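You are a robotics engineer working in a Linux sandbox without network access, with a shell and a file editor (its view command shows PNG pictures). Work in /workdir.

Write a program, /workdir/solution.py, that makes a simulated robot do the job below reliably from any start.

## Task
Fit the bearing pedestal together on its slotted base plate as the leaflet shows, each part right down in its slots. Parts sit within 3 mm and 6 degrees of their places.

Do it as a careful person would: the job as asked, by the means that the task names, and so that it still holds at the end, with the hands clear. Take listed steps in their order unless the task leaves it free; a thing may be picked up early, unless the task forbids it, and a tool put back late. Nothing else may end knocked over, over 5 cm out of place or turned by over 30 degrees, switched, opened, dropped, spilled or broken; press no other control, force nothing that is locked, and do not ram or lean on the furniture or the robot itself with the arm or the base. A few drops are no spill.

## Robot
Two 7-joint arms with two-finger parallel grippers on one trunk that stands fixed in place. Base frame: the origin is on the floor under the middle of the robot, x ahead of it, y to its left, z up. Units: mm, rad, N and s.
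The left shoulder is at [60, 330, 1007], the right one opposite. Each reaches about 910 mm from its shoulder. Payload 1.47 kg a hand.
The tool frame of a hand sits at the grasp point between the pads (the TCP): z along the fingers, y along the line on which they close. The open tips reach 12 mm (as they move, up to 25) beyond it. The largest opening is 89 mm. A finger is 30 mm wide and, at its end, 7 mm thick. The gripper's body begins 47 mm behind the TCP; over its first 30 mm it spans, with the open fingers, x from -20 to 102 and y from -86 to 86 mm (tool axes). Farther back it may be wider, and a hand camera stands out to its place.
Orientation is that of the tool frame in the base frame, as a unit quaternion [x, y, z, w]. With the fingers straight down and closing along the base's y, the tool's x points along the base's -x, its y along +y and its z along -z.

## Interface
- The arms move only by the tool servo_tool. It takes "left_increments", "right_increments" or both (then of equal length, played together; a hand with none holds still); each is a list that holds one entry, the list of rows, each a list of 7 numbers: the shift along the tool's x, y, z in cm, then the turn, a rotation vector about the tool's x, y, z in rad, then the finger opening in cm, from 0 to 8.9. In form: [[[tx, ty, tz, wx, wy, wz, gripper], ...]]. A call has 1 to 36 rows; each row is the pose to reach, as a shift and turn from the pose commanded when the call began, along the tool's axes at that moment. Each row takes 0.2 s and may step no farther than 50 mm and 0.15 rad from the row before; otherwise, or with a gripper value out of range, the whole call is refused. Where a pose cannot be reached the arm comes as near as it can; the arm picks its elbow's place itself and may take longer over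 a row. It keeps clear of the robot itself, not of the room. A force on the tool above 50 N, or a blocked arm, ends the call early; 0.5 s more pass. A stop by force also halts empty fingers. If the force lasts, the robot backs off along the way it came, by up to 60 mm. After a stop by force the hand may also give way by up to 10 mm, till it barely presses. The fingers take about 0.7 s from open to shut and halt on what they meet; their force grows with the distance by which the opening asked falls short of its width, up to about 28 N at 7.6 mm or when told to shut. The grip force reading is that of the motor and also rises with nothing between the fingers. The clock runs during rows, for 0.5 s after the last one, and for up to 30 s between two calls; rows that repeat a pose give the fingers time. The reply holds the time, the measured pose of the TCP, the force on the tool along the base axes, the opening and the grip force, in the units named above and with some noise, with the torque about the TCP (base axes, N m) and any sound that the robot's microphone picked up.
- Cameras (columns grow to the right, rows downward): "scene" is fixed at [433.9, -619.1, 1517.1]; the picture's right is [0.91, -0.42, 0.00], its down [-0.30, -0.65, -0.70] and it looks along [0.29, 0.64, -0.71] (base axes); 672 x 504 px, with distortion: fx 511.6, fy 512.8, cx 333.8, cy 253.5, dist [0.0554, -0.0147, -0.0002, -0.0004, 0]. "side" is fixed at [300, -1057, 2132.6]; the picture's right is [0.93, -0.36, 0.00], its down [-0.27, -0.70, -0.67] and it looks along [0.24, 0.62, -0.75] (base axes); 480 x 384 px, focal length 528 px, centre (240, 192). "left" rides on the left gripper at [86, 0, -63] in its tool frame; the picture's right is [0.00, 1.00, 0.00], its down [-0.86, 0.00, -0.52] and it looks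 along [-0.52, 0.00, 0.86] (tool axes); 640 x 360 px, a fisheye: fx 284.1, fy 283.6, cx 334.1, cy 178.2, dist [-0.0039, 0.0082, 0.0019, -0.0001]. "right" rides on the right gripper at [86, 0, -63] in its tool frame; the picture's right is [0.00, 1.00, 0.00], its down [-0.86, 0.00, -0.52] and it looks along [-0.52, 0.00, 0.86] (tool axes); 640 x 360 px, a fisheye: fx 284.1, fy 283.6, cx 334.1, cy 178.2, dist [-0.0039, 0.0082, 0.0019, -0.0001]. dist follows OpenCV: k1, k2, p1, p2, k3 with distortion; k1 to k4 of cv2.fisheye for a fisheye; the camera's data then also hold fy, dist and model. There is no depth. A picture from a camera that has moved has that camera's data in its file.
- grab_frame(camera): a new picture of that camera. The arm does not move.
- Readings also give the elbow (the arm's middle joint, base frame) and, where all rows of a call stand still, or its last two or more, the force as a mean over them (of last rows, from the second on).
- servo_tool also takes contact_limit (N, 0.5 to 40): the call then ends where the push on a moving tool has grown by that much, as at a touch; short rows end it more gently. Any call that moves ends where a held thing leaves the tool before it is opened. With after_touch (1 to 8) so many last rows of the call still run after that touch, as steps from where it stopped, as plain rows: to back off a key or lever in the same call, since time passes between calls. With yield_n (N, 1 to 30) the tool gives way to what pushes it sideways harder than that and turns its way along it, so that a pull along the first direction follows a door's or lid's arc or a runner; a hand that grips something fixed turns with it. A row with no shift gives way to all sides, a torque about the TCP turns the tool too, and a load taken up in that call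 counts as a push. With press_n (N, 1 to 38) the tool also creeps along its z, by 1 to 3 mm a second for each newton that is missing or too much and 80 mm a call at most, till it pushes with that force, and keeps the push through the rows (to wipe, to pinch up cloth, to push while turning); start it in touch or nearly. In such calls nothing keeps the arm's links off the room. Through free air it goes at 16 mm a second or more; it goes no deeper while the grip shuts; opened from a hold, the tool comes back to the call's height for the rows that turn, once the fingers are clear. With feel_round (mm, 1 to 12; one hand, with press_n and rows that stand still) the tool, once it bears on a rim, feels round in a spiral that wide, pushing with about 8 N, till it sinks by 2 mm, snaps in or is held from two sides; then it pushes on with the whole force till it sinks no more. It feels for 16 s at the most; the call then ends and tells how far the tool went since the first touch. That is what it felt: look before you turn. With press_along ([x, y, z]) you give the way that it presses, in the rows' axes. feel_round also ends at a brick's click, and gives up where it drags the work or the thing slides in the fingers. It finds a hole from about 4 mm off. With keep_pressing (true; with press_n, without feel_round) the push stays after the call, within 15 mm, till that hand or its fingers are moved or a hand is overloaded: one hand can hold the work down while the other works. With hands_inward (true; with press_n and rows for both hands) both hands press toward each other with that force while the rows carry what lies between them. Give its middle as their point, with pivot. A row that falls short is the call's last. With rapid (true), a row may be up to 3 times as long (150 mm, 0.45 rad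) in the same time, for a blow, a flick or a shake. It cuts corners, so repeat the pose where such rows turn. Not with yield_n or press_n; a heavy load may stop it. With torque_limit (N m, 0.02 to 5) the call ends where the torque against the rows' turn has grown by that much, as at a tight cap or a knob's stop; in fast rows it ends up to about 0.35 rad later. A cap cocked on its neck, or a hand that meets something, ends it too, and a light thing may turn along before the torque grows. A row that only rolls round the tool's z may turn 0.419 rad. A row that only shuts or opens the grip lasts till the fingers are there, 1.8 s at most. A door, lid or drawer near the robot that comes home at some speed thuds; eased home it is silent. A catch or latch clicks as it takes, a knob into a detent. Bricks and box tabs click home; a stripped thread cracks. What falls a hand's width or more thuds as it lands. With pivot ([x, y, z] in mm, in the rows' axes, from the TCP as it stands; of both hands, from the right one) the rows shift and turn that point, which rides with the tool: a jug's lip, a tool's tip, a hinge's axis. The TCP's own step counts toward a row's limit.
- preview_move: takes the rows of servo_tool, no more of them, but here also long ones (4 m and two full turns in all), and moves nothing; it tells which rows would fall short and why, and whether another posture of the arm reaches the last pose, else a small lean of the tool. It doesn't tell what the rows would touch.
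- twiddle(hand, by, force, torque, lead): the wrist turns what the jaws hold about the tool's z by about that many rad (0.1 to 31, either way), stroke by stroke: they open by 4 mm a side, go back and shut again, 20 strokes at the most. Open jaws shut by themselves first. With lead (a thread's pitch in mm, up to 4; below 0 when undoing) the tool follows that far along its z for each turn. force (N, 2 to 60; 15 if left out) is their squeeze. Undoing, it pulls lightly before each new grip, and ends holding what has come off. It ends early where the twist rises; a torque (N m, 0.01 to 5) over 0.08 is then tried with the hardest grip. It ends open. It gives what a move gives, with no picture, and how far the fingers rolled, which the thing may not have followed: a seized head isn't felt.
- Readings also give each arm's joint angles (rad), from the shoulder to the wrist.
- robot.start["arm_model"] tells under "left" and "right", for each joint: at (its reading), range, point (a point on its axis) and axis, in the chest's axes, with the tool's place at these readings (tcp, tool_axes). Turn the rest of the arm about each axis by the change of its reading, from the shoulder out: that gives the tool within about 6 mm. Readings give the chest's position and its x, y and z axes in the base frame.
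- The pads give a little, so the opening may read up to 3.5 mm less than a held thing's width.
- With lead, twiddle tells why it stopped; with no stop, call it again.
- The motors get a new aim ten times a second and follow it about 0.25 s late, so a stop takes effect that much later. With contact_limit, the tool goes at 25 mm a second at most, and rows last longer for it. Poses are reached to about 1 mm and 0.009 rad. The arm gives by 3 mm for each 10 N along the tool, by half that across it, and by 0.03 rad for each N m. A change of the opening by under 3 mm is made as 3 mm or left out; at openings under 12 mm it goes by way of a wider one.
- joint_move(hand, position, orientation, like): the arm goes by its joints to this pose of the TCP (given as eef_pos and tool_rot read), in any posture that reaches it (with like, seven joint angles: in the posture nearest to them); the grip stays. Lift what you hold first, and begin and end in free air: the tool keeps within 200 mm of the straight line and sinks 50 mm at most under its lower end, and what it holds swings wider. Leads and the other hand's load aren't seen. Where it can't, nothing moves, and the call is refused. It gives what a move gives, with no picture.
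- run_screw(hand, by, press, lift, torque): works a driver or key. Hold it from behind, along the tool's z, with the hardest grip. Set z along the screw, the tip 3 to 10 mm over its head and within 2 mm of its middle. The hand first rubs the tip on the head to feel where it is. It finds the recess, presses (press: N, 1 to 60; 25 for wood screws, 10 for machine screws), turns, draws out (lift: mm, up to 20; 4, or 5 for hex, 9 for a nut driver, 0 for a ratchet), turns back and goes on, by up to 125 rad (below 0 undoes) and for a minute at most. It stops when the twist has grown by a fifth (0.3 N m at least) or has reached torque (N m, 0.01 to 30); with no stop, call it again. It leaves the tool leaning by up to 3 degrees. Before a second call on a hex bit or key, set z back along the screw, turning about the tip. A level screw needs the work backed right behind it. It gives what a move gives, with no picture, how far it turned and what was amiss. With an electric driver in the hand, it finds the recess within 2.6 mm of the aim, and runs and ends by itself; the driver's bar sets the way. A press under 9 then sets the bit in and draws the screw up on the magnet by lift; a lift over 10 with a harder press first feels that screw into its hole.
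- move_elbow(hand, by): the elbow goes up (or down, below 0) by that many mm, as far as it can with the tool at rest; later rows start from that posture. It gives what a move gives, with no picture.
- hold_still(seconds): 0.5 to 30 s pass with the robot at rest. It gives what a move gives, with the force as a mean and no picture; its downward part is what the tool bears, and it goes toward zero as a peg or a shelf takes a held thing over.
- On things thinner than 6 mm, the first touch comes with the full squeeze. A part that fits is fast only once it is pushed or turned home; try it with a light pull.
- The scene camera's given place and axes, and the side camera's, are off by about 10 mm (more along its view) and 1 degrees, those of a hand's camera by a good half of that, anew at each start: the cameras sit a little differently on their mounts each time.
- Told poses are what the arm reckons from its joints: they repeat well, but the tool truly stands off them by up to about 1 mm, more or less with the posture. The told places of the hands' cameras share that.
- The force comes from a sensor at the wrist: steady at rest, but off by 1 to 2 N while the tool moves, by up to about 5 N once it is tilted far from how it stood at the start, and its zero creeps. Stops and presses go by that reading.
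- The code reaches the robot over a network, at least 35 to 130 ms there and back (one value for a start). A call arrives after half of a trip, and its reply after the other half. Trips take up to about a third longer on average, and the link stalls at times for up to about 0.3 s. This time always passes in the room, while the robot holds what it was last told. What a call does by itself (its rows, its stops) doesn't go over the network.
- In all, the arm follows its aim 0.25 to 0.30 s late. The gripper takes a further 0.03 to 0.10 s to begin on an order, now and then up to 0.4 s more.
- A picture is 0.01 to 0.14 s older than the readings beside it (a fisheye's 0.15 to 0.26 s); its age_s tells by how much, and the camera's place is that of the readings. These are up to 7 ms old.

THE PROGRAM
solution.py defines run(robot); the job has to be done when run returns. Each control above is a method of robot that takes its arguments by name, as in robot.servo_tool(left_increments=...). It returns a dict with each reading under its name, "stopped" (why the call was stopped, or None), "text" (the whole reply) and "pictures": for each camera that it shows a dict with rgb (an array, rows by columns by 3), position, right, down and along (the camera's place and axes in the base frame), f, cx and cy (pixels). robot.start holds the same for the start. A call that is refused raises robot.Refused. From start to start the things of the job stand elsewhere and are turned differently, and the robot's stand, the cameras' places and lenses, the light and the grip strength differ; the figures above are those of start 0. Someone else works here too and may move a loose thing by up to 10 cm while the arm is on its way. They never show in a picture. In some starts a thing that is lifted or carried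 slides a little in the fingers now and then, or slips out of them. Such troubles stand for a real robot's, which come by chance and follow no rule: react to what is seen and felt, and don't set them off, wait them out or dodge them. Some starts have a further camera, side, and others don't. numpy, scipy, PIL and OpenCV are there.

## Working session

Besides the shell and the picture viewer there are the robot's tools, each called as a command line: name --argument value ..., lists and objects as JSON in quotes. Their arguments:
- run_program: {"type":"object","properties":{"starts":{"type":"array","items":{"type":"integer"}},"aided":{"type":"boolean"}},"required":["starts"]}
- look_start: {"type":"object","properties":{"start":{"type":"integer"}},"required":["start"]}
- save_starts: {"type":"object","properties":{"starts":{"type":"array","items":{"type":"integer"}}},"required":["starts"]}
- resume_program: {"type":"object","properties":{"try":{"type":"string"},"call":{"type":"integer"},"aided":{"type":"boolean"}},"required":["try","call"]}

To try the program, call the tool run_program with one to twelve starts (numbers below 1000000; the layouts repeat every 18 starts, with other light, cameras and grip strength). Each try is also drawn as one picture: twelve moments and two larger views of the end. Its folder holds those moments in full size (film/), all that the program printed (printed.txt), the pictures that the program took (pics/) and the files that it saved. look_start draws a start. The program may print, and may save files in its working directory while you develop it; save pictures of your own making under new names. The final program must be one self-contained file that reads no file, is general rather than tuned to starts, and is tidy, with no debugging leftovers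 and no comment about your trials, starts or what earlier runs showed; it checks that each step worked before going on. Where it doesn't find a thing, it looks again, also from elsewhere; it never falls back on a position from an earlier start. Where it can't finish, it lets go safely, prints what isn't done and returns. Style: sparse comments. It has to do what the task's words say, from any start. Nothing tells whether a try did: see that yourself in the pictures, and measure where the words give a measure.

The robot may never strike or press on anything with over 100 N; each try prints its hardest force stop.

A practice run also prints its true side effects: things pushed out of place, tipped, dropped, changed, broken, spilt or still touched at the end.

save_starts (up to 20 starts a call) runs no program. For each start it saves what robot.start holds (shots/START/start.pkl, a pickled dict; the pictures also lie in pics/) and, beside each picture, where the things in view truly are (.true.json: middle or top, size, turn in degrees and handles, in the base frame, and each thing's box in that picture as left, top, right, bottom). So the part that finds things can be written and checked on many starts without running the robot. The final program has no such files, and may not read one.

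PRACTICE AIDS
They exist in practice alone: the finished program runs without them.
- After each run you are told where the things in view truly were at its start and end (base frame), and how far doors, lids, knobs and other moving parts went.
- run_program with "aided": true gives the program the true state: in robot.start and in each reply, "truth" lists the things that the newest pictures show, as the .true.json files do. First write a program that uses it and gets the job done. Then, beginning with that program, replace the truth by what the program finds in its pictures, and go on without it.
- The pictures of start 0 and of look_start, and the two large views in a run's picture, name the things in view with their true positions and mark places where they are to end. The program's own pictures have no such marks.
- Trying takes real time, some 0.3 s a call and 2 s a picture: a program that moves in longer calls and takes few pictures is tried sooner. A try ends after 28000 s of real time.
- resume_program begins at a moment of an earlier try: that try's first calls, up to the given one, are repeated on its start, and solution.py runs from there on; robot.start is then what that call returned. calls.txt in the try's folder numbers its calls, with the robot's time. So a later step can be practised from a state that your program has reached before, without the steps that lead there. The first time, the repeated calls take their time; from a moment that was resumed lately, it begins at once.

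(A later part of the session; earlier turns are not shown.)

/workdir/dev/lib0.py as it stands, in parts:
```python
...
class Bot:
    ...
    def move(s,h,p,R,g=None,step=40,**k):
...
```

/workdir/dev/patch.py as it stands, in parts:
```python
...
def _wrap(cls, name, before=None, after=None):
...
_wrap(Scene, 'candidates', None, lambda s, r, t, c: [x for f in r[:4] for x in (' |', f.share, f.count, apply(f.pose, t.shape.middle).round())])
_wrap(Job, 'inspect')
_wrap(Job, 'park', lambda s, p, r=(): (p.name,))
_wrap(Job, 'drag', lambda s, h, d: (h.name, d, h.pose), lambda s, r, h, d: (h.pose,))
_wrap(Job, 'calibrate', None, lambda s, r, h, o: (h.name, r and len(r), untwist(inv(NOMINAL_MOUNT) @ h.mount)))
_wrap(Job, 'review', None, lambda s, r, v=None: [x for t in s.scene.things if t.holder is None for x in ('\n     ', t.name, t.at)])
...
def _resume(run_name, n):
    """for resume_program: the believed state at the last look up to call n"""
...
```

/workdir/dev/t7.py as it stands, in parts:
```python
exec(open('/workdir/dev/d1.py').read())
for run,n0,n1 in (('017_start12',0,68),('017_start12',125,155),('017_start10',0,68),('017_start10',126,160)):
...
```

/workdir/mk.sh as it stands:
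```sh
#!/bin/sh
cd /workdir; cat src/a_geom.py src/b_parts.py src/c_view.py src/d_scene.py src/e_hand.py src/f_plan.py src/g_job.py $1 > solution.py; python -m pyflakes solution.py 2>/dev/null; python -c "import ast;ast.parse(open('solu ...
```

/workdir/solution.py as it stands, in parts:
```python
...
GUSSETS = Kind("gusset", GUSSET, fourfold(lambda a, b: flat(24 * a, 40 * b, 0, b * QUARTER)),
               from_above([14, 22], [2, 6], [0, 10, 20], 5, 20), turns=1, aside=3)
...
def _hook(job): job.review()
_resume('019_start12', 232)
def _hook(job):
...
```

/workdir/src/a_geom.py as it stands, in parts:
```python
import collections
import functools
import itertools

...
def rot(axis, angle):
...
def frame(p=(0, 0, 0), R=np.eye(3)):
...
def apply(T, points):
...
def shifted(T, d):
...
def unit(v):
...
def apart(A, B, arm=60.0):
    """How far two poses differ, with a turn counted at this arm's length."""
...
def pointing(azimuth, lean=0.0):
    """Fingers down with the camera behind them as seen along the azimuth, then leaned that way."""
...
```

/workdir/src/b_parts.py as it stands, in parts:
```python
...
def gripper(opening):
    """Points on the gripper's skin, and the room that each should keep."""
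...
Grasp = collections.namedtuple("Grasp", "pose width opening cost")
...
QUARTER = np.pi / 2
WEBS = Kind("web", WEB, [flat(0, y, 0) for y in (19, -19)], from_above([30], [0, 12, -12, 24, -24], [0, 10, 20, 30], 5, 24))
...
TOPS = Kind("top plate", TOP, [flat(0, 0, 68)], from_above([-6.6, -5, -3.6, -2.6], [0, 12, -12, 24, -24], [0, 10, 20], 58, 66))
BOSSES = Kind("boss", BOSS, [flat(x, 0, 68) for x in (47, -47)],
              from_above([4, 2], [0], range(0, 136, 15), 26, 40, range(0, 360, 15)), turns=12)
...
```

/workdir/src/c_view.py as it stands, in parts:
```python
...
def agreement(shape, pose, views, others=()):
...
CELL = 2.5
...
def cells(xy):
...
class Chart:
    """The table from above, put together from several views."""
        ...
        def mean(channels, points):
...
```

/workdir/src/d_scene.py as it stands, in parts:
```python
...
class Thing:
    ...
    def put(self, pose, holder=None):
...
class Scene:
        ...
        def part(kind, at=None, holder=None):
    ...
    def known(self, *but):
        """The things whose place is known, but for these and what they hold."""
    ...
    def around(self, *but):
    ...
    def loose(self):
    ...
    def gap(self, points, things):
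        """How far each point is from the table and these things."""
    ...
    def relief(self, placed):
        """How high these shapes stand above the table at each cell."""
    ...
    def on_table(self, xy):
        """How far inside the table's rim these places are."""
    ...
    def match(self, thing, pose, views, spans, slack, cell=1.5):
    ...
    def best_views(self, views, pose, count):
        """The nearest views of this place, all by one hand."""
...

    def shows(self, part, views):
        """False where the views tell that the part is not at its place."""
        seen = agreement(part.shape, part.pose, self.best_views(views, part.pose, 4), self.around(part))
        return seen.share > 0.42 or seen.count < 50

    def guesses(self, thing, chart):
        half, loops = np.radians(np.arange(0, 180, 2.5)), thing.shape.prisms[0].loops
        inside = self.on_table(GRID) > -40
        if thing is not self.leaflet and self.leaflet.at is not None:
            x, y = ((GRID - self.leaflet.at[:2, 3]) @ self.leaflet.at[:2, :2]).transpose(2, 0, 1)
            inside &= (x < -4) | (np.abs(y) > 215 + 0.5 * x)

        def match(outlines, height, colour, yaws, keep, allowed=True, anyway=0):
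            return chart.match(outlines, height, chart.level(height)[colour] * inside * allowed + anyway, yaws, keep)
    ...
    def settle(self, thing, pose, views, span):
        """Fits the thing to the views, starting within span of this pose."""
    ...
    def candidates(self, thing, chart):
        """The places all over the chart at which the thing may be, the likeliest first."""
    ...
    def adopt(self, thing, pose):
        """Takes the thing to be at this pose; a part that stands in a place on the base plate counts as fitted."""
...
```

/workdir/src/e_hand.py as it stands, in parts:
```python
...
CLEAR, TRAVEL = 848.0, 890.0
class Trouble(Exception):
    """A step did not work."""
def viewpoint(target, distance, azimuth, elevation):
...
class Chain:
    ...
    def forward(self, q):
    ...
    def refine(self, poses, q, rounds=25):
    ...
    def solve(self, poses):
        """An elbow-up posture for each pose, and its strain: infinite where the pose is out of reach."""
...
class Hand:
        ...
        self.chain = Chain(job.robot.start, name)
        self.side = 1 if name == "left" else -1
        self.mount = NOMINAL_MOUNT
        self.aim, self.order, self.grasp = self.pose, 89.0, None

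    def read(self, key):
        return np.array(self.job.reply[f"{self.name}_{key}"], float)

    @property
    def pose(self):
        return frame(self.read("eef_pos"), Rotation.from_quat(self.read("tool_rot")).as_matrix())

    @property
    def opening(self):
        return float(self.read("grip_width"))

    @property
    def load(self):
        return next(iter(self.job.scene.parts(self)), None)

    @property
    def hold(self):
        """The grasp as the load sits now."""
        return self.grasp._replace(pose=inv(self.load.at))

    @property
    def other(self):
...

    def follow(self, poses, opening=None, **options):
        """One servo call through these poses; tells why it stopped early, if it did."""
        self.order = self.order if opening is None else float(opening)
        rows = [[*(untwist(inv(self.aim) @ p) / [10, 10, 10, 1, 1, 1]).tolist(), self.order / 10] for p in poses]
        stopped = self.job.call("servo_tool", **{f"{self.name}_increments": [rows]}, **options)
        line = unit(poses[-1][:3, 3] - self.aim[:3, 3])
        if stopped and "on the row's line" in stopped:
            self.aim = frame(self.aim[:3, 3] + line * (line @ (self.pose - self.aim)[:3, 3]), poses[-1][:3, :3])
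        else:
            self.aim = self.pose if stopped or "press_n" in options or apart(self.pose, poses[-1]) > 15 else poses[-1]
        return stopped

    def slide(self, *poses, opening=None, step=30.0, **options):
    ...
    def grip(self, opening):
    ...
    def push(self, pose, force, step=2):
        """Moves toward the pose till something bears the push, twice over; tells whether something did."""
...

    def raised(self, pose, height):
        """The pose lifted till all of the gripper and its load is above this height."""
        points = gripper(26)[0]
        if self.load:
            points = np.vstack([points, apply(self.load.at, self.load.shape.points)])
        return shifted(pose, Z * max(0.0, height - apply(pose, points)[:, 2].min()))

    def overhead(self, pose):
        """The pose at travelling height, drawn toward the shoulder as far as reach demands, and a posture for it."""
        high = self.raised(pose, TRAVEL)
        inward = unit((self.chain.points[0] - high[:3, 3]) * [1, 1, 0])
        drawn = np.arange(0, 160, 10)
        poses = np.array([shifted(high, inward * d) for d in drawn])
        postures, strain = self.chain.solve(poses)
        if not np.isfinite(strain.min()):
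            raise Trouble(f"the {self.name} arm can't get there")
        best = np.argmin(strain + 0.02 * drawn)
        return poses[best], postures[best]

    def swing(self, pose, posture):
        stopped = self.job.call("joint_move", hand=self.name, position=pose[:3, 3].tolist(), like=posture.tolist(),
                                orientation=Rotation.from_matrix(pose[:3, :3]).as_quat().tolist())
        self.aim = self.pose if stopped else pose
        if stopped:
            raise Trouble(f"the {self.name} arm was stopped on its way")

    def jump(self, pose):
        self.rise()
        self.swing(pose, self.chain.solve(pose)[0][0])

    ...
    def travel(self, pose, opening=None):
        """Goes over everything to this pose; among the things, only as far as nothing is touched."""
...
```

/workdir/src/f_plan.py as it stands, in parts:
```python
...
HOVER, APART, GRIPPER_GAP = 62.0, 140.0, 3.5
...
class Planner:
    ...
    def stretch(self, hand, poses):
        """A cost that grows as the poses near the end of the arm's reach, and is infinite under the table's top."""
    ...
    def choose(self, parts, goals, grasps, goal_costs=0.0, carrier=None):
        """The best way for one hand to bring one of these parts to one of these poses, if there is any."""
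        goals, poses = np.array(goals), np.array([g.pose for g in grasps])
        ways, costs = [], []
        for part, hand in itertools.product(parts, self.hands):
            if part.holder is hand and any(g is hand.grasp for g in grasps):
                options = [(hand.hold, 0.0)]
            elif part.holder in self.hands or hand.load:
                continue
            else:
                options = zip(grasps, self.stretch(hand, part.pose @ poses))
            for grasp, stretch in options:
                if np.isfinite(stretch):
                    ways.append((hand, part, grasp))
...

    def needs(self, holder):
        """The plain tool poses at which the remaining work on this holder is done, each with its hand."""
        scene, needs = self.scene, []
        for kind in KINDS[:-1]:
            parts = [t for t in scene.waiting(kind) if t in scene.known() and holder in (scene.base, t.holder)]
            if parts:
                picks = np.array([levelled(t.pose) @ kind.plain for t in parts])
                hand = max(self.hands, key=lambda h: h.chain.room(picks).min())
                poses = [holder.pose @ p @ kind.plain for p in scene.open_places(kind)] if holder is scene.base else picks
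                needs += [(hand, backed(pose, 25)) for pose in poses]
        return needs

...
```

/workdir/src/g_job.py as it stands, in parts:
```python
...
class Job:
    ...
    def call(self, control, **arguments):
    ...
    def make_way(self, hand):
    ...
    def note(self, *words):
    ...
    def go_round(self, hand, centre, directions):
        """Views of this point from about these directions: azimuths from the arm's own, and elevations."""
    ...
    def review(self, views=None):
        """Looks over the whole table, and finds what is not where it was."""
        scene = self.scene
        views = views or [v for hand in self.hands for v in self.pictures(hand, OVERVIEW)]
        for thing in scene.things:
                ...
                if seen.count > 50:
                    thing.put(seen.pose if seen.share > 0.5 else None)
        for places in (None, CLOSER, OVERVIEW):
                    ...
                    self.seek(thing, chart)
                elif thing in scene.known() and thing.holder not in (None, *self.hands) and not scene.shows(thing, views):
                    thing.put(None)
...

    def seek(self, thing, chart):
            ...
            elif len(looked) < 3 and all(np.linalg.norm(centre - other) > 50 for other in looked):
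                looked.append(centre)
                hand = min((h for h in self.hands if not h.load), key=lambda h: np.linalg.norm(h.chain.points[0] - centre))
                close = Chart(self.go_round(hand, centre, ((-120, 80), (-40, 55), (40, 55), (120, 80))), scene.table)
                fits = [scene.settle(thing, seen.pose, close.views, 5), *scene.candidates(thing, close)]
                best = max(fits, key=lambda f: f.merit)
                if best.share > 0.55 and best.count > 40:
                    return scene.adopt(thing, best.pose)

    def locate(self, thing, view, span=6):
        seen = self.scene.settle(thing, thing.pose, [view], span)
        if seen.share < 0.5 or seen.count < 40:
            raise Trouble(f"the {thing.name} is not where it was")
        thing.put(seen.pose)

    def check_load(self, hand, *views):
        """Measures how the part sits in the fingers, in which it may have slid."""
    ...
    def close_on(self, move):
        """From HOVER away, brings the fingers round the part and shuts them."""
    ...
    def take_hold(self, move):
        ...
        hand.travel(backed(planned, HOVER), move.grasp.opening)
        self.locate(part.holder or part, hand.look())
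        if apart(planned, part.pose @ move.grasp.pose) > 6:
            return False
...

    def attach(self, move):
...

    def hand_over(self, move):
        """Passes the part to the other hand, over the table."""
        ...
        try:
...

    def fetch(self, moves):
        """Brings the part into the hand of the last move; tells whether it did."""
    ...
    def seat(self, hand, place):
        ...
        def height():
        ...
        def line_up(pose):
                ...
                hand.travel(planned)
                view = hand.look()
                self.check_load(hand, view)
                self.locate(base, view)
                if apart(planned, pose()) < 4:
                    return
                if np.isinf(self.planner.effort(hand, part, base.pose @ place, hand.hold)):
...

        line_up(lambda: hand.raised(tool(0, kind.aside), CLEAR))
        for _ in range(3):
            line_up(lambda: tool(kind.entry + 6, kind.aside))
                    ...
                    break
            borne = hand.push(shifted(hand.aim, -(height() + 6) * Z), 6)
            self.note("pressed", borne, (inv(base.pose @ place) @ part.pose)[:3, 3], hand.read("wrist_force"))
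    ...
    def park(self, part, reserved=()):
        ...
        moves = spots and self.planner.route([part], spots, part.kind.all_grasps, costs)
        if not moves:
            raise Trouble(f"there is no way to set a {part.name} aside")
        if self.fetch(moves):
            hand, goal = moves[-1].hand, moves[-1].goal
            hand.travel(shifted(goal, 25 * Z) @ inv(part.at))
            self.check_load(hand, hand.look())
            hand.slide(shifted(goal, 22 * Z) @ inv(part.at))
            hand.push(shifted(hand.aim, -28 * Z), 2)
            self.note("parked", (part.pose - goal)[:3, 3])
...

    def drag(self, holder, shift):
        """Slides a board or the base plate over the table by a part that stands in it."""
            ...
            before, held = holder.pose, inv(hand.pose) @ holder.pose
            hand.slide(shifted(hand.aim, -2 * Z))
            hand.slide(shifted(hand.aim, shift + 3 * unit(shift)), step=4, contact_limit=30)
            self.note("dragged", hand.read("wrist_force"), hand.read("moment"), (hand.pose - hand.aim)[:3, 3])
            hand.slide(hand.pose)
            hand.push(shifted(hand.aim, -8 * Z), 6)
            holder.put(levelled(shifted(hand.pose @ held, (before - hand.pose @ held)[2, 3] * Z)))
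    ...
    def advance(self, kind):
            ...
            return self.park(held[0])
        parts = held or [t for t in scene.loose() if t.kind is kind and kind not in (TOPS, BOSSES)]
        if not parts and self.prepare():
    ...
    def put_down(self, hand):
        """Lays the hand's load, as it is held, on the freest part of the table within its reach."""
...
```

```bash
cd /workdir; python - <<'E'
s=open('src/f_plan.py').read()
s=s.replace('''    def needs(self, holder):''','''    def nudge(self, part):
        """A hand, the pose of its shut fingers on a loose part, and a slide toward freer ground within reach."""
        scene, others = self.scene, [t for t in self.scene.known(part) if t.holder not in self.hands]
        points, centre = apply(part.pose, part.shape.points), apply(part.pose, part.shape.middle)
        walls = np.uint8(scene.relief([(t.shape, t.pose) for t in others]) < points[:, 2].min() - scene.table + 3)
        vacancy = cv2.distanceTransform(walls, cv2.DIST_L2, 5) * CELL
        slides = []
        for angle, length in itertools.product(np.radians(np.arange(0, 360, 15)), (20, 40, 70, 110, 160)):
            shift = rot(Z, angle)[:, 0] * length
            path = np.linspace(0, 1, 2 + length // 5)[:, None] * shift
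            gaps, end = scene.gap(points + path[:, None] + 2 * Z, others).min(1), (points + shift)[:, :2]
            far = min(np.linalg.norm((centre + shift - hand.chain.points[0])[:2]) for hand in self.hands)
            cramped = np.maximum(0, 22 - vacancy[tuple(cells(end).T)])
            if scene.on_table(end).min() > 10:
                slides.append((cramped.mean() / 2 + cramped.max() / 6 + max(0, far - 660) / 12 + length / 70
                               + 2 * np.sum(gaps < min(gaps[0], 0) - 1), path))
        axes = part.pose[:3, :3] @ part.shape.prisms[0].place[:3, :3]
        face = centre + axes[:, 2] * np.sign(axes[2, 2]) * np.ptp(points @ axes[:, 2]) / 2
        tools, skin = [], gripper(0)[0]
        for azimuth, lean, offset in itertools.product(range(0, 360, 30), (0, 15, 30, 45), (0, 0.35, -0.35)):
            R = pointing(*np.radians([azimuth, lean]))
            tip = skin[skin @ R[2] < (skin @ R[2]).min() + 0.1].mean(0)
            tools.append((lean / 30 + 3 * abs(offset), frame(face + offset * part.shape.half[0] * axes[:, 0] - R @ tip, R)))
        for _, path in sorted(slides, key=lambda s: s[0])[:25]:
            for (_, tool), hand in itertools.product(sorted(tools, key=lambda t: t[0]), self.hands):
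                poses = np.array([shifted(tool, d) for d in (30 * Z, *path[::-2], 0 * Z)])
                if (not hand.load and np.isfinite(self.stretch(hand, poses).max())
                        and all((scene.gap(apply(pose, skin), others) - gripper(0)[1]).min() > 1 for pose in poses)
                        and hand.chain.solve(poses)[1].max() < 3):
                    return hand, tool, path[-1]
        return None

    def needs(self, holder):''')
open('src/f_plan.py','w').write(s)

s=open('src/d_scene.py').read()
old=s[s.index("    def shows("):s.index("    def guesses(")]
new='''    def confirm(self, part, views):
        """False where the views tell that the part is not at its place; on a board it may lean in its slots."""
        views, others = self.best_views(views, part.pose, 4), self.around(part)
        seen = agreement(part.shape, part.pose, views, others)
        if part.holder is not self.base:
            leaning = self.match(part, part.pose, views, [0, 0, 0, 0.25, 0, 0], [0.1, 1, 0.3, 0.1, 0.002, 0.002])
            if leaning.share > max(seen.share + 0.1, 0.55) and leaning.merit > seen.merit:
                seen = leaning
                part.put(seen.pose, part.holder)
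        return seen.share > 0.42 or seen.count < 50

'''
s=s.replace(old,new)
open('src/d_scene.py','w').write(s)

s=open('src/g_job.py').read()
s=s.replace("scene.shows(","scene.confirm(")
s=s.replace("thing.put(seen.pose if seen.share > 0.5 else None)","thing.put(seen.pose if seen.share > (0.36 if thing.kind is BOSSES else 0.5) else None)")
old=s[s.index("                looked.append(centre)"):s.index("    def locate(")]
new='''                looked.append(centre)
                if self.look_closer(thing, seen.pose):
                    return

    def look_closer(self, part, pose):
        """Looks for the part at about this pose from all sides; tells whether it is there."""
        scene, centre = self.scene, apply(pose, part.shape.middle)
        hand = min((h for h in self.hands if not h.load), key=lambda h: np.linalg.norm(h.chain.points[0] - centre))
        chart = Chart(self.go_round(hand, centre, ((-120, 80), (-40, 55), (40, 55), (120, 80))), scene.table)
        best = max([scene.settle(part, pose, chart.views, 5), *scene.candidates(part, chart)], key=lambda f: f.merit)
        if best.share > 0.52 and best.count > 40:
            scene.adopt(part, best.pose)
        return part.at is not None

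'''
s=s.replace(old,new)
s=s.replace('''        self.locate(part.holder or part, hand.look())
        if apart(planned''','''        view = hand.look()
        self.locate(part.holder or part, view)
        if part.holder and not self.scene.confirm(part, [view]):
            raise Trouble(f"a {part.name} is not where it was")
        if apart(planned''')
old=s[s.index("    def hand_over("):s.index("    def fetch(")]
new='''    @contextlib.contextmanager
    def together(self, giver, grasp):
        """Holds the load out over the table, with the other hand HOVER away from this grasp and looking at it."""
        taker, meeting = giver.other, self.planner.meeting(giver, giver.hold, grasp)
        if meeting is None:
            raise Trouble(f"the hands can't meet with a {giver.load.name}")
        poses = {giver: meeting @ giver.hold.pose, taker: meeting @ grasp.pose @ frame(-HOVER * Z)}
        self.make_way(giver)
        for hand, pose in poses.items():
            hand.jump(shifted(pose, APART * hand.side * Y))
        try:
            giver.slide(poses[giver])
            taker.slide(poses[taker], opening=grasp.opening)
            self.check_load(giver, giver.look(), taker.look())
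            yield
        finally:
            for hand in poses:
                hand.slide(shifted(hand.aim, APART * hand.side * Y))

    def examine(self, hand):
        """Shows the face of the plate in this hand to the other one."""
        R = rot(X, -1.9) @ pointing(QUARTER)
        look = frame(hand.load.shape.middle, R) @ frame(-130 * Z)
        with self.together(hand, Grasp(look, 89, 89, 0)):
            pass

    def hand_over(self, move):
        giver = move.hand.other
        with self.together(giver, move.grasp):
            self.close_on(move)
            self.attach(move)
            giver.grip(giver.grasp.opening)
            giver.slide(giver.aim @ frame(-HOVER * Z), step=15)

'''
s=s.replace(old,new)
s=s.replace('''        if not moves:
            raise Trouble(f"there is no way to set a {part.name} aside")
''','''        if not moves:
            if part.holder is None:
                return self.nudge(part)
            self.put_down(part.holder)
            raise Trouble(f"a {part.name} had to be put down as it was held")
''')
s=s.replace('''    def drag(self''','''    def nudge(self, part):
        """Slides a part that can't be gripped where it lies, with the shut fingers pressed on it."""
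        way = self.planner.nudge(part)
        if way is None:
            raise Trouble(f"there is no way to get at a {part.name}")
        hand, tool, shift = way
        hand.travel(shifted(tool, 30 * Z), 0)
        if hand.push(shifted(tool, -10 * Z), 2):
            stroke = [shifted(hand.aim, shift * s) for s in np.linspace(0, 1, 26)]
            hand.follow([hand.aim] * 8 + stroke + stroke[-1:], press_n=13, press_along=(-hand.aim[2, :3]).tolist())
        hand.slide(shifted(hand.aim, HOVER * Z), step=12)
        pose, part.at = shifted(part.pose, shift), None
        if not self.look_closer(part, pose):
            raise Trouble(f"a {part.name} is not where it was slid")

    def drag(self''')
s=s.replace('''        parts = held or [t''','''        if held and kind not in (TOPS, BOSSES):
            self.examine(held[0].holder)
        parts = held or [t''')
s=s.replace('''        line_up(lambda: hand.raised(tool(0, kind.aside), CLEAR))
        for _ in range(3):''','''        line_up(lambda: hand.raised(tool(0, kind.aside), CLEAR))
        for _ in range(2):''')
open('src/g_job.py','w').write(s)
s=open('src/a_geom.py').read()
s=s.replace("import collections\n","import collections\nimport contextlib\n")
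open('src/a_geom.py','w').write(s)
s=open('dev/patch.py').read()
s=s.replace("_wrap(Job, 'inspect')","_wrap(Job, 'inspect')\n_wrap(Job, 'examine', lambda s, h: (h.name,))\n_wrap(Planner, 'nudge', None, lambda s, r, p: (r[0].name, r[1], r[2]) if r else (None,))\n_wrap(Job, 'look_closer', None, lambda s, r, p, T: (p.name, p.at))")
open('dev/patch.py','w').write(s)
E
cat > dev/t8.py <<'E'
exec(open('/workdir/dev/d1.py').read())
j,V=replay('019_start12'); S=restore(j,[v for v in V if v.n>232][0]); P=j.planner
web=[t for t in S.loose() if t.kind is WEBS][0]; t0=time.time()
h,T,d=P.nudge(web); print(h.name,T.round(2),d,time.time()-t0)
E
python dev/t8.py
```

```text
left [[ -0.97   0.     0.26 809.27]
 [  0.     1.     0.   465.56]
 [ -0.26   0.    -0.97 771.18]
 [  0.     0.     0.     1.  ]] [-95.26279442  55.           0.        ] 0.8190722465515137
```

```bash
cd /workdir; python - <<'E'
s=open('src/g_job.py').read()
s=s.replace('''        R = rot(X, -1.9) @ pointing(QUARTER)
        look = frame(hand.load.shape.middle, R) @ frame(-130 * Z)
''','''        look = viewpoint(hand.load.shape.middle - 10 * Z, 190, QUARTER, -10) @ frame(HOVER * Z)
''')
s=s.replace("        if held and kind not in (TOPS, BOSSES):\n","        if held and kind not in (TOPS, BOSSES) and held[0].holder.uses(kind.grasps):\n")
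open('src/g_job.py','w').write(s)
s=open('src/e_hand.py').read()
s=s.replace('''    def follow(self''','''    def uses(self, grasps):
        return any(grasp is self.grasp for grasp in grasps)

    def follow(self''')
open('src/e_hand.py','w').write(s)
s=open('src/f_plan.py').read()
s=s.replace("any(g is hand.grasp for g in grasps)","hand.uses(grasps)")
open('src/f_plan.py','w').write(s)
E
./mk.sh dev/patch.py; cat >> solution.py <<'E'
_resume('019_start12', 232)
def _hook(job): pass
_seat = Job.seat
def seat(s, h, p):
    if h.load.kind in (WEBS, GUSSETS): s.examine(h)
    _seat(s, h, p)
    if h.job.scene.parts(h.job.scene.base)[-1].kind is GUSSETS: raise KeyError
Job.seat = seat
E
```

```text
1878 solution.py
```

resume_program --try "019_start12" --call 232

```text
start 12: the program ran to its end; ended at 847 s after 183 calls; force stops 0; side effects: none; picture: runs/022_start12/film.png
truly, at the start (base frame, mm): slotted base plate middle [571.0, -11.0, 744.0], turned -17.0 degrees; long web plate middle [718.0, 290.0, 788.0], turned -76.0 degrees; cross rib middle [675.0, -231.0, 784.0], turned 8.0 degrees; lifting lug middle [592.0, 341.0, 780.0], turned 14.0 degrees; round boss middle [604.0, -75.0, 760.0], turned 84.0 degrees; long web plate middle [670.0, 278.0, 788.0], turned -76.0 degrees; cross rib middle [682.0, -282.0, 784.0], turned 8.0 degrees; lifting lug middle [604.0, 293.0, 780.0], turned 14.0 degrees; round boss middle [758.0, 22.0, 752.0], turned 81.0 degrees; gusset middle [733.0, -336.0, 779.0], turned 8.0 degrees; gusset middle [741.0, -395.0, 779.0], turned 8.0 degrees; gusset middle [647.0, -348.0, 779.0], turned -172.0 degrees; gusset middle [655.0, -407.0, 779.0], turned -172.0 degrees; top plate middle [468.0,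 212.0, 760.0], turned -84.0 degrees; small parts board middle [688.0, -322.0, 749.0], turned -82.0 degrees; plate rest middle [484.0, 280.0, 748.0], turned -111.0 degrees
truly, at the end (base frame, mm): slotted base plate middle [557.0, -3.0, 744.0], turned -18.0 degrees; long web plate middle [563.0, 15.0, 778.0], turned 162.0 degrees; cross rib middle [675.0, -231.0, 784.0], turned 8.0 degrees; lifting lug middle [591.0, 341.0, 780.0], turned 14.0 degrees; round boss middle [580.0, -159.0, 752.0], turned 53.0 degrees; long web plate middle [551.0, -21.0, 778.0], turned 162.0 degrees; cross rib middle [682.0, -282.0, 784.0], turned 8.0 degrees; lifting lug middle [603.0, 293.0, 780.0], turned 14.0 degrees; round boss middle [758.0, 22.0, 752.0], turned 81.0 degrees; gusset middle [520.0, -37.0, 769.0], turned -108.0 degrees; gusset middle [741.0, -395.0, 779.0], turned 8.0 degrees; gusset middle [647.0, -348.0, 779.0], turned -172.0 degrees; gusset middle [655.0, -407.0, 779.0], turned -172.0 degrees; top plate middle [468.0, 212.0, 760.0], turned -84.0 degrees; plate rest middle [484.0, 280.0, 748.0], turned -111.0 degrees
joint_move was refused: it found no way there; nothing moved; looking again
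joint_move was refused: it found no way there; nothing moved; looking again
Traceback (most recent call last):
  File "solution.py", line 1874, in run
    job.assemble()
    ~~~~~~~~~~~~^^
  File "solution.py", line 1759, in assemble
    self.advance(self.undone()[0])
    ~~~~~~~~~~~~^^^^^^^^^^^^^^^^^^
  File "solution.py", line 1826, in g
    try: r = f(s, *a, **k)
             ~^^^^^^^^^^^^
  File "solution.py", line 1733, in advance
    self.seat(moves[-1].hand, place)
    ~~~~~~~~~^^^^^^^^^^^^^^^^^^^^^^^
  File "solution.py", line 1885, in seat
    if h.job.scene.parts(h.job.scene.base)[-1].kind is GUSSETS: raise KeyError
                                                                ^^^^^^^^^^^^^^
KeyError
```

```bash
cd /workdir; grep -v "^      " runs/022_start12/log.txt | cut -c1-250 | head -80
```

```text
[232] park web
[232] nudge -> left [809.3 465.6 771.2] yaw 180.0 up [-14.8   0. ] [-95.26  55.     0.  ]
[260] candidates ->  | 0.85 1100 [708. 519. 742.]  | 0.85 1044 [708. 519. 742.]  | 0.85 1044 [708. 519. 742.]  | 0.85 1044 [708. 519. 742.]
[260] look_closer -> web [738.5 520.2 742.1] yaw -87.7 up [-0.1 57.3]
[260] take_hold left web [738.5 520.2 742.1] yaw -87.7 up [-0.1 57.3] grasp [-16.11  19.8   30.  ] [ 0. -1.  0.] 60 5.28 goal [738.5 520.2 742.1] yaw -87.7 up [-0.1 57.3]
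[266]     locate web 0.89 334 [ 0.33 -0.8   0.22 -0.16 -0.1   0.28]
[269] take_hold -> True 60.10 [-0.02 -0.11  0.49 -0.2   0.04  0.08] [-0.3 -0.1 -0.2]
[271] hand_over right [27.47 -0.   56.13] [-0.17  0.   -0.98] 5
[272] TROUBLE joint_move was refused: it found no way there; nothing moved
[286] review -> 
[286] hand_over right [27.47 -0.   56.13] [-0.17  0.   -0.98] 5
[295]     held 0.65 550 [-0.53 -0.1   0.09 -0.29  0.48 -0.03] 0.64 550 [-0.96 -0.22  0.11 -0.33  0.51  0.14]
[302] hand_over -> 4.70 [-0.3 -0.1 -0.1]
[302] examine right
[311]     held 0.36 499 [-0.12  0.46  0.16  0.04 -0.16  0.03] 0.82 482 [-2.71  0.33  2.09  0.26  2.99  0.11]
[313] seat right web [  0. -19.   0.] yaw -0.0 up [ 0. -0.]
[317]     held 0.81 112 [ 0.15 -0.02 -0.11  0.13  0.48  0.01] 0.90 113 [ 0.34  0.06 -1.47  0.15  0.32 -0.01]
[317]     locate base plate 0.72 633 [-0.25 -0.06 -0.52  0.01  0.03 -0.14]
[321]     held 0.84 112 [-0.01 -0.03 -0.1   0.01  0.01 -0.01] 0.92 108 [ 0.98  0.06 -2.93  0.07 -1.52 -0.  ]
[321]     locate base plate 0.72 417 [ 0.05 -0.14  0.26  0.02 -0.04  0.01]
[323]     touch [-0.35  0.34 -0.65] [2.4 0.7 1.8]
[325]     pressed True [-0.57  0.33 -0.62] [ 0.4 -0.8  3.4]
[329]     locate base plate 0.81 717 [ 0.24  0.13 -0.06  0.05 -0.   -0.13]
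[329] drag base plate [-20.  15.   0.] [570.4 -11.  748.5] yaw 162.9 up [0.1 0.1]
[329] take_hold right web [564.8 -29.2 748.5] yaw -17.1 up [-0.1 -0.1] grasp [ 0.    0.   35.89] [ 0.  0. -1.] 5 0.00 goal [544.8 -14.2 748.5] yaw -17.1 up [-0.1 -0.1]
[335]     locate base plate 0.75 689 [-0.01  0.17 -0.39 -0.09 -0.09  0.08]
[338] take_hold -> True 4.70 [ 0.34 -0.03  0.13 -0.2   0.11  0.13] [0.4 0.5 0.4]
[340]     dragged [ 7.6 -6.1  2.5] [-0.29 -0.27 -0.19] [ 7.27 -8.13  1.83]
[347]     locate base plate 0.78 644 [ 0.22  0.03  0.09 -0.02 -0.16 -0.16]
[347] drag -> [556.3  -3.4 748.2] yaw 161.8 up [ 0.2 -0. ]
[347] take_hold right gusset [ 729.6 -337.   757.8] yaw 7.6 up [-0.2 -0. ] grasp [ 2.    0.   37.89] [ 0.  0. -1.] 5 0.17 goal [591.6  27.1 748.1] yaw 71.8 up [0.  0.2]
[353]     locate small board 0.87 742 [ 0.12 -0.16  0.55  0.05  0.07 -0.13]
[356] take_hold -> True 5.00 [-0.11 -0.13 -0.13  0.06 -0.15  0.14] [0.1 0.5 0.6]
[358] examine right
[359] TROUBLE joint_move was refused: it found no way there; nothing moved
[373] review -> 
[373] examine right
[382]     held 0.76 123 [-0.14  0.13  0.58 -0.1  -0.07  0.  ] 0.76 123 [-0.14  0.13  0.58 -0.1  -0.07  0.  ]
[384] examine right
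[392]     held 0.74 125 [-0.22  0.01  0.1   0.02  0.16  0.  ] 0.74 125 [-0.22  0.01  0.1   0.02  0.16  0.  ]
[394] seat right gusset [24. 40.  0.] yaw 90.0 up [ 0. -0.]
[398]     held 0.77 26 [-0.06 -0.08 -0.03  0.05 -0.02 -0.01] 0.96 28 [ 1.65  0.01  4.61 -0.02  0.03  0.01]
[398]     locate base plate 0.74 913 [ 0.69  0.89  1.16  0.06  0.09 -0.09]
[401]     held 0.96 28 [ 0.02  0.01  0.01 -0.02  0.04  0.01] 0.93 29 [ 0.    0.03 -1.48 -0.04  2.33  0.01]
[401]     locate base plate 0.71 948 [ 0.22 -0.02 -0.29  0.06 -0.02  0.04]
[404]     held 0.97 38 [-0.05 -0.09 -0.04  0.13 -0.    0.  ] 0.97 38 [-0.05 -0.09 -0.04  0.13 -0.    0.  ]
[404]     locate base plate 0.74 501 [-0.12 -0.12  0.67  0.03  0.03 -0.02]
[406]     touch [-1.03  0.09 -1.16] [0.2 0.8 1. ]
[408]     pressed True [-1.28  0.53 -1.15] [0.  0.1 0.7]
[412]     locate base plate 0.76 853 [-0.19 -0.06 -0.36 -0.09  0.02  0.02]
Traceback (most recent call last):
  File "solution.py", line 1874, in run
    job.assemble()
    ~~~~~~~~~~~~^^
  File "solution.py", line 1759, in assemble
    self.advance(self.undone()[0])
    ~~~~~~~~~~~~^^^^^^^^^^^^^^^^^^
  File "solution.py", line 1826, in g
    try: r = f(s, *a, **k)
  File "solution.py", line 1733, in advance
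    self.seat(moves[-1].hand, place)
    ~~~~~~~~~^^^^^^^^^^^^^^^^^^^^^^^
  File "solution.py", line 1885, in seat
    if h.job.scene.parts(h.job.scene.base)[-1].kind is GUSSETS: raise KeyError
KeyError
```

```bash
cd /workdir; python - <<'E'
s=open('src/e_hand.py').read()
old=s[s.index("    def raised("):s.index("    def overhead(")]
new='''    @property
    def bulk(self):
        """Points of the gripper and its load."""
        points = gripper(26)[0]
        return np.vstack([points, apply(self.load.at, self.load.shape.points)]) if self.load else points

    def raised(self, pose, height):
        """The pose lifted till all of the gripper and its load is above this height."""
        return shifted(pose, Z * max(0.0, height - apply(pose, self.bulk)[:, 2].min()))

'''
s=s.replace(old,new)
old=s[s.index("    def swing("):s.index("    def jump(")]
new='''    def swing(self, pose, posture, splits=2):
        """Goes by the joints, in stages where the direct way would stray or dip."""
        path = self.chain.forward(np.linspace(self.read("joint angles"), posture, 21))[0]
        ends = np.linspace(path[0], path[-1], 21)[:, :3, 3]
        bulk = self.bulk[::5] @ path[:, :3, :3].transpose(0, 2, 1) + path[:, None, :3, 3]
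        stray = path[:, :3, 3] - ends
        lowest, farthest = bulk[..., 2].min(1), bulk[..., 0].max(1)
        if splits and (np.linalg.norm(stray, axis=1).max() > 130 or path[:, 2, 3].min() < ends[:, 2].min() - 35
                       or lowest.min() < min(CLEAR + 10, lowest[0] - 5) or farthest.max() > max(820, *farthest[::20] + 30)):
            halfway = self.raised(frame(ends[10], path[10, :3, :3]), TRAVEL + 20)
            found, error = self.chain.refine(halfway[None], (self.read("joint angles") + posture)[None] / 2)
            if error[0] < 1 and (found > self.chain.low).all() and (found < self.chain.high).all():
                self.job.note("split", halfway, np.linalg.norm(stray, axis=1).max(), lowest.min(), farthest.max())
                self.swing(halfway, found[0], splits - 1)
                return self.swing(pose, posture, splits - 1)
            self.job.note("no split", error)
        stopped = self.job.call("joint_move", hand=self.name, position=pose[:3, 3].tolist(), like=posture.tolist(),
                                orientation=Rotation.from_matrix(pose[:3, :3]).as_quat().tolist())
        self.aim = self.pose if stopped else pose
        if stopped:
            raise Trouble(f"the {self.name} arm was stopped on its way")

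'''
s=s.replace(old,new)
open('src/e_hand.py','w').write(s)

s=open('src/g_job.py').read()
s=s.replace('''            giver.slide(giver.aim @ frame(-HOVER * Z), step=15)
''','''            giver.slide(giver.aim @ frame(-HOVER * Z), step=15)
            self.check_load(move.hand, giver.look(), move.hand.look())
''')
s=s.replace("-(height() + 6) * Z), 6)","-(height() + 12) * Z), 6)")
s=s.replace("hand.push(shifted(hand.aim, -28 * Z), 2)","hand.push(shifted(hand.aim, -32 * Z), 2)")
s=s.replace('''            hand.slide(shifted(hand.aim, -2 * Z))
            hand.slide(shifted(hand.aim, shift + 3 * unit(shift)), step=4, contact_limit=30)
''','''            goal = shifted(hand.pose, shift)
            hand.slide(shifted(hand.aim, -4 * Z))
            for _ in range(2):
                hand.slide(shifted(hand.aim, (goal - hand.pose)[:3, 3] * [1, 1, 0]), step=4, contact_limit=25)
''')
s=s.replace('''            hand.slide(hand.pose)
            hand.push(shifted(hand.aim, -8 * Z), 6)''','''            hand.slide(frame(hand.pose[:3, 3], hand.aim[:3, :3]))
            hand.push(shifted(hand.aim, -12 * Z), 6)''')
open('src/g_job.py','w').write(s)
E
./mk.sh dev/patch.py
```

```text
1899 solution.py
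```

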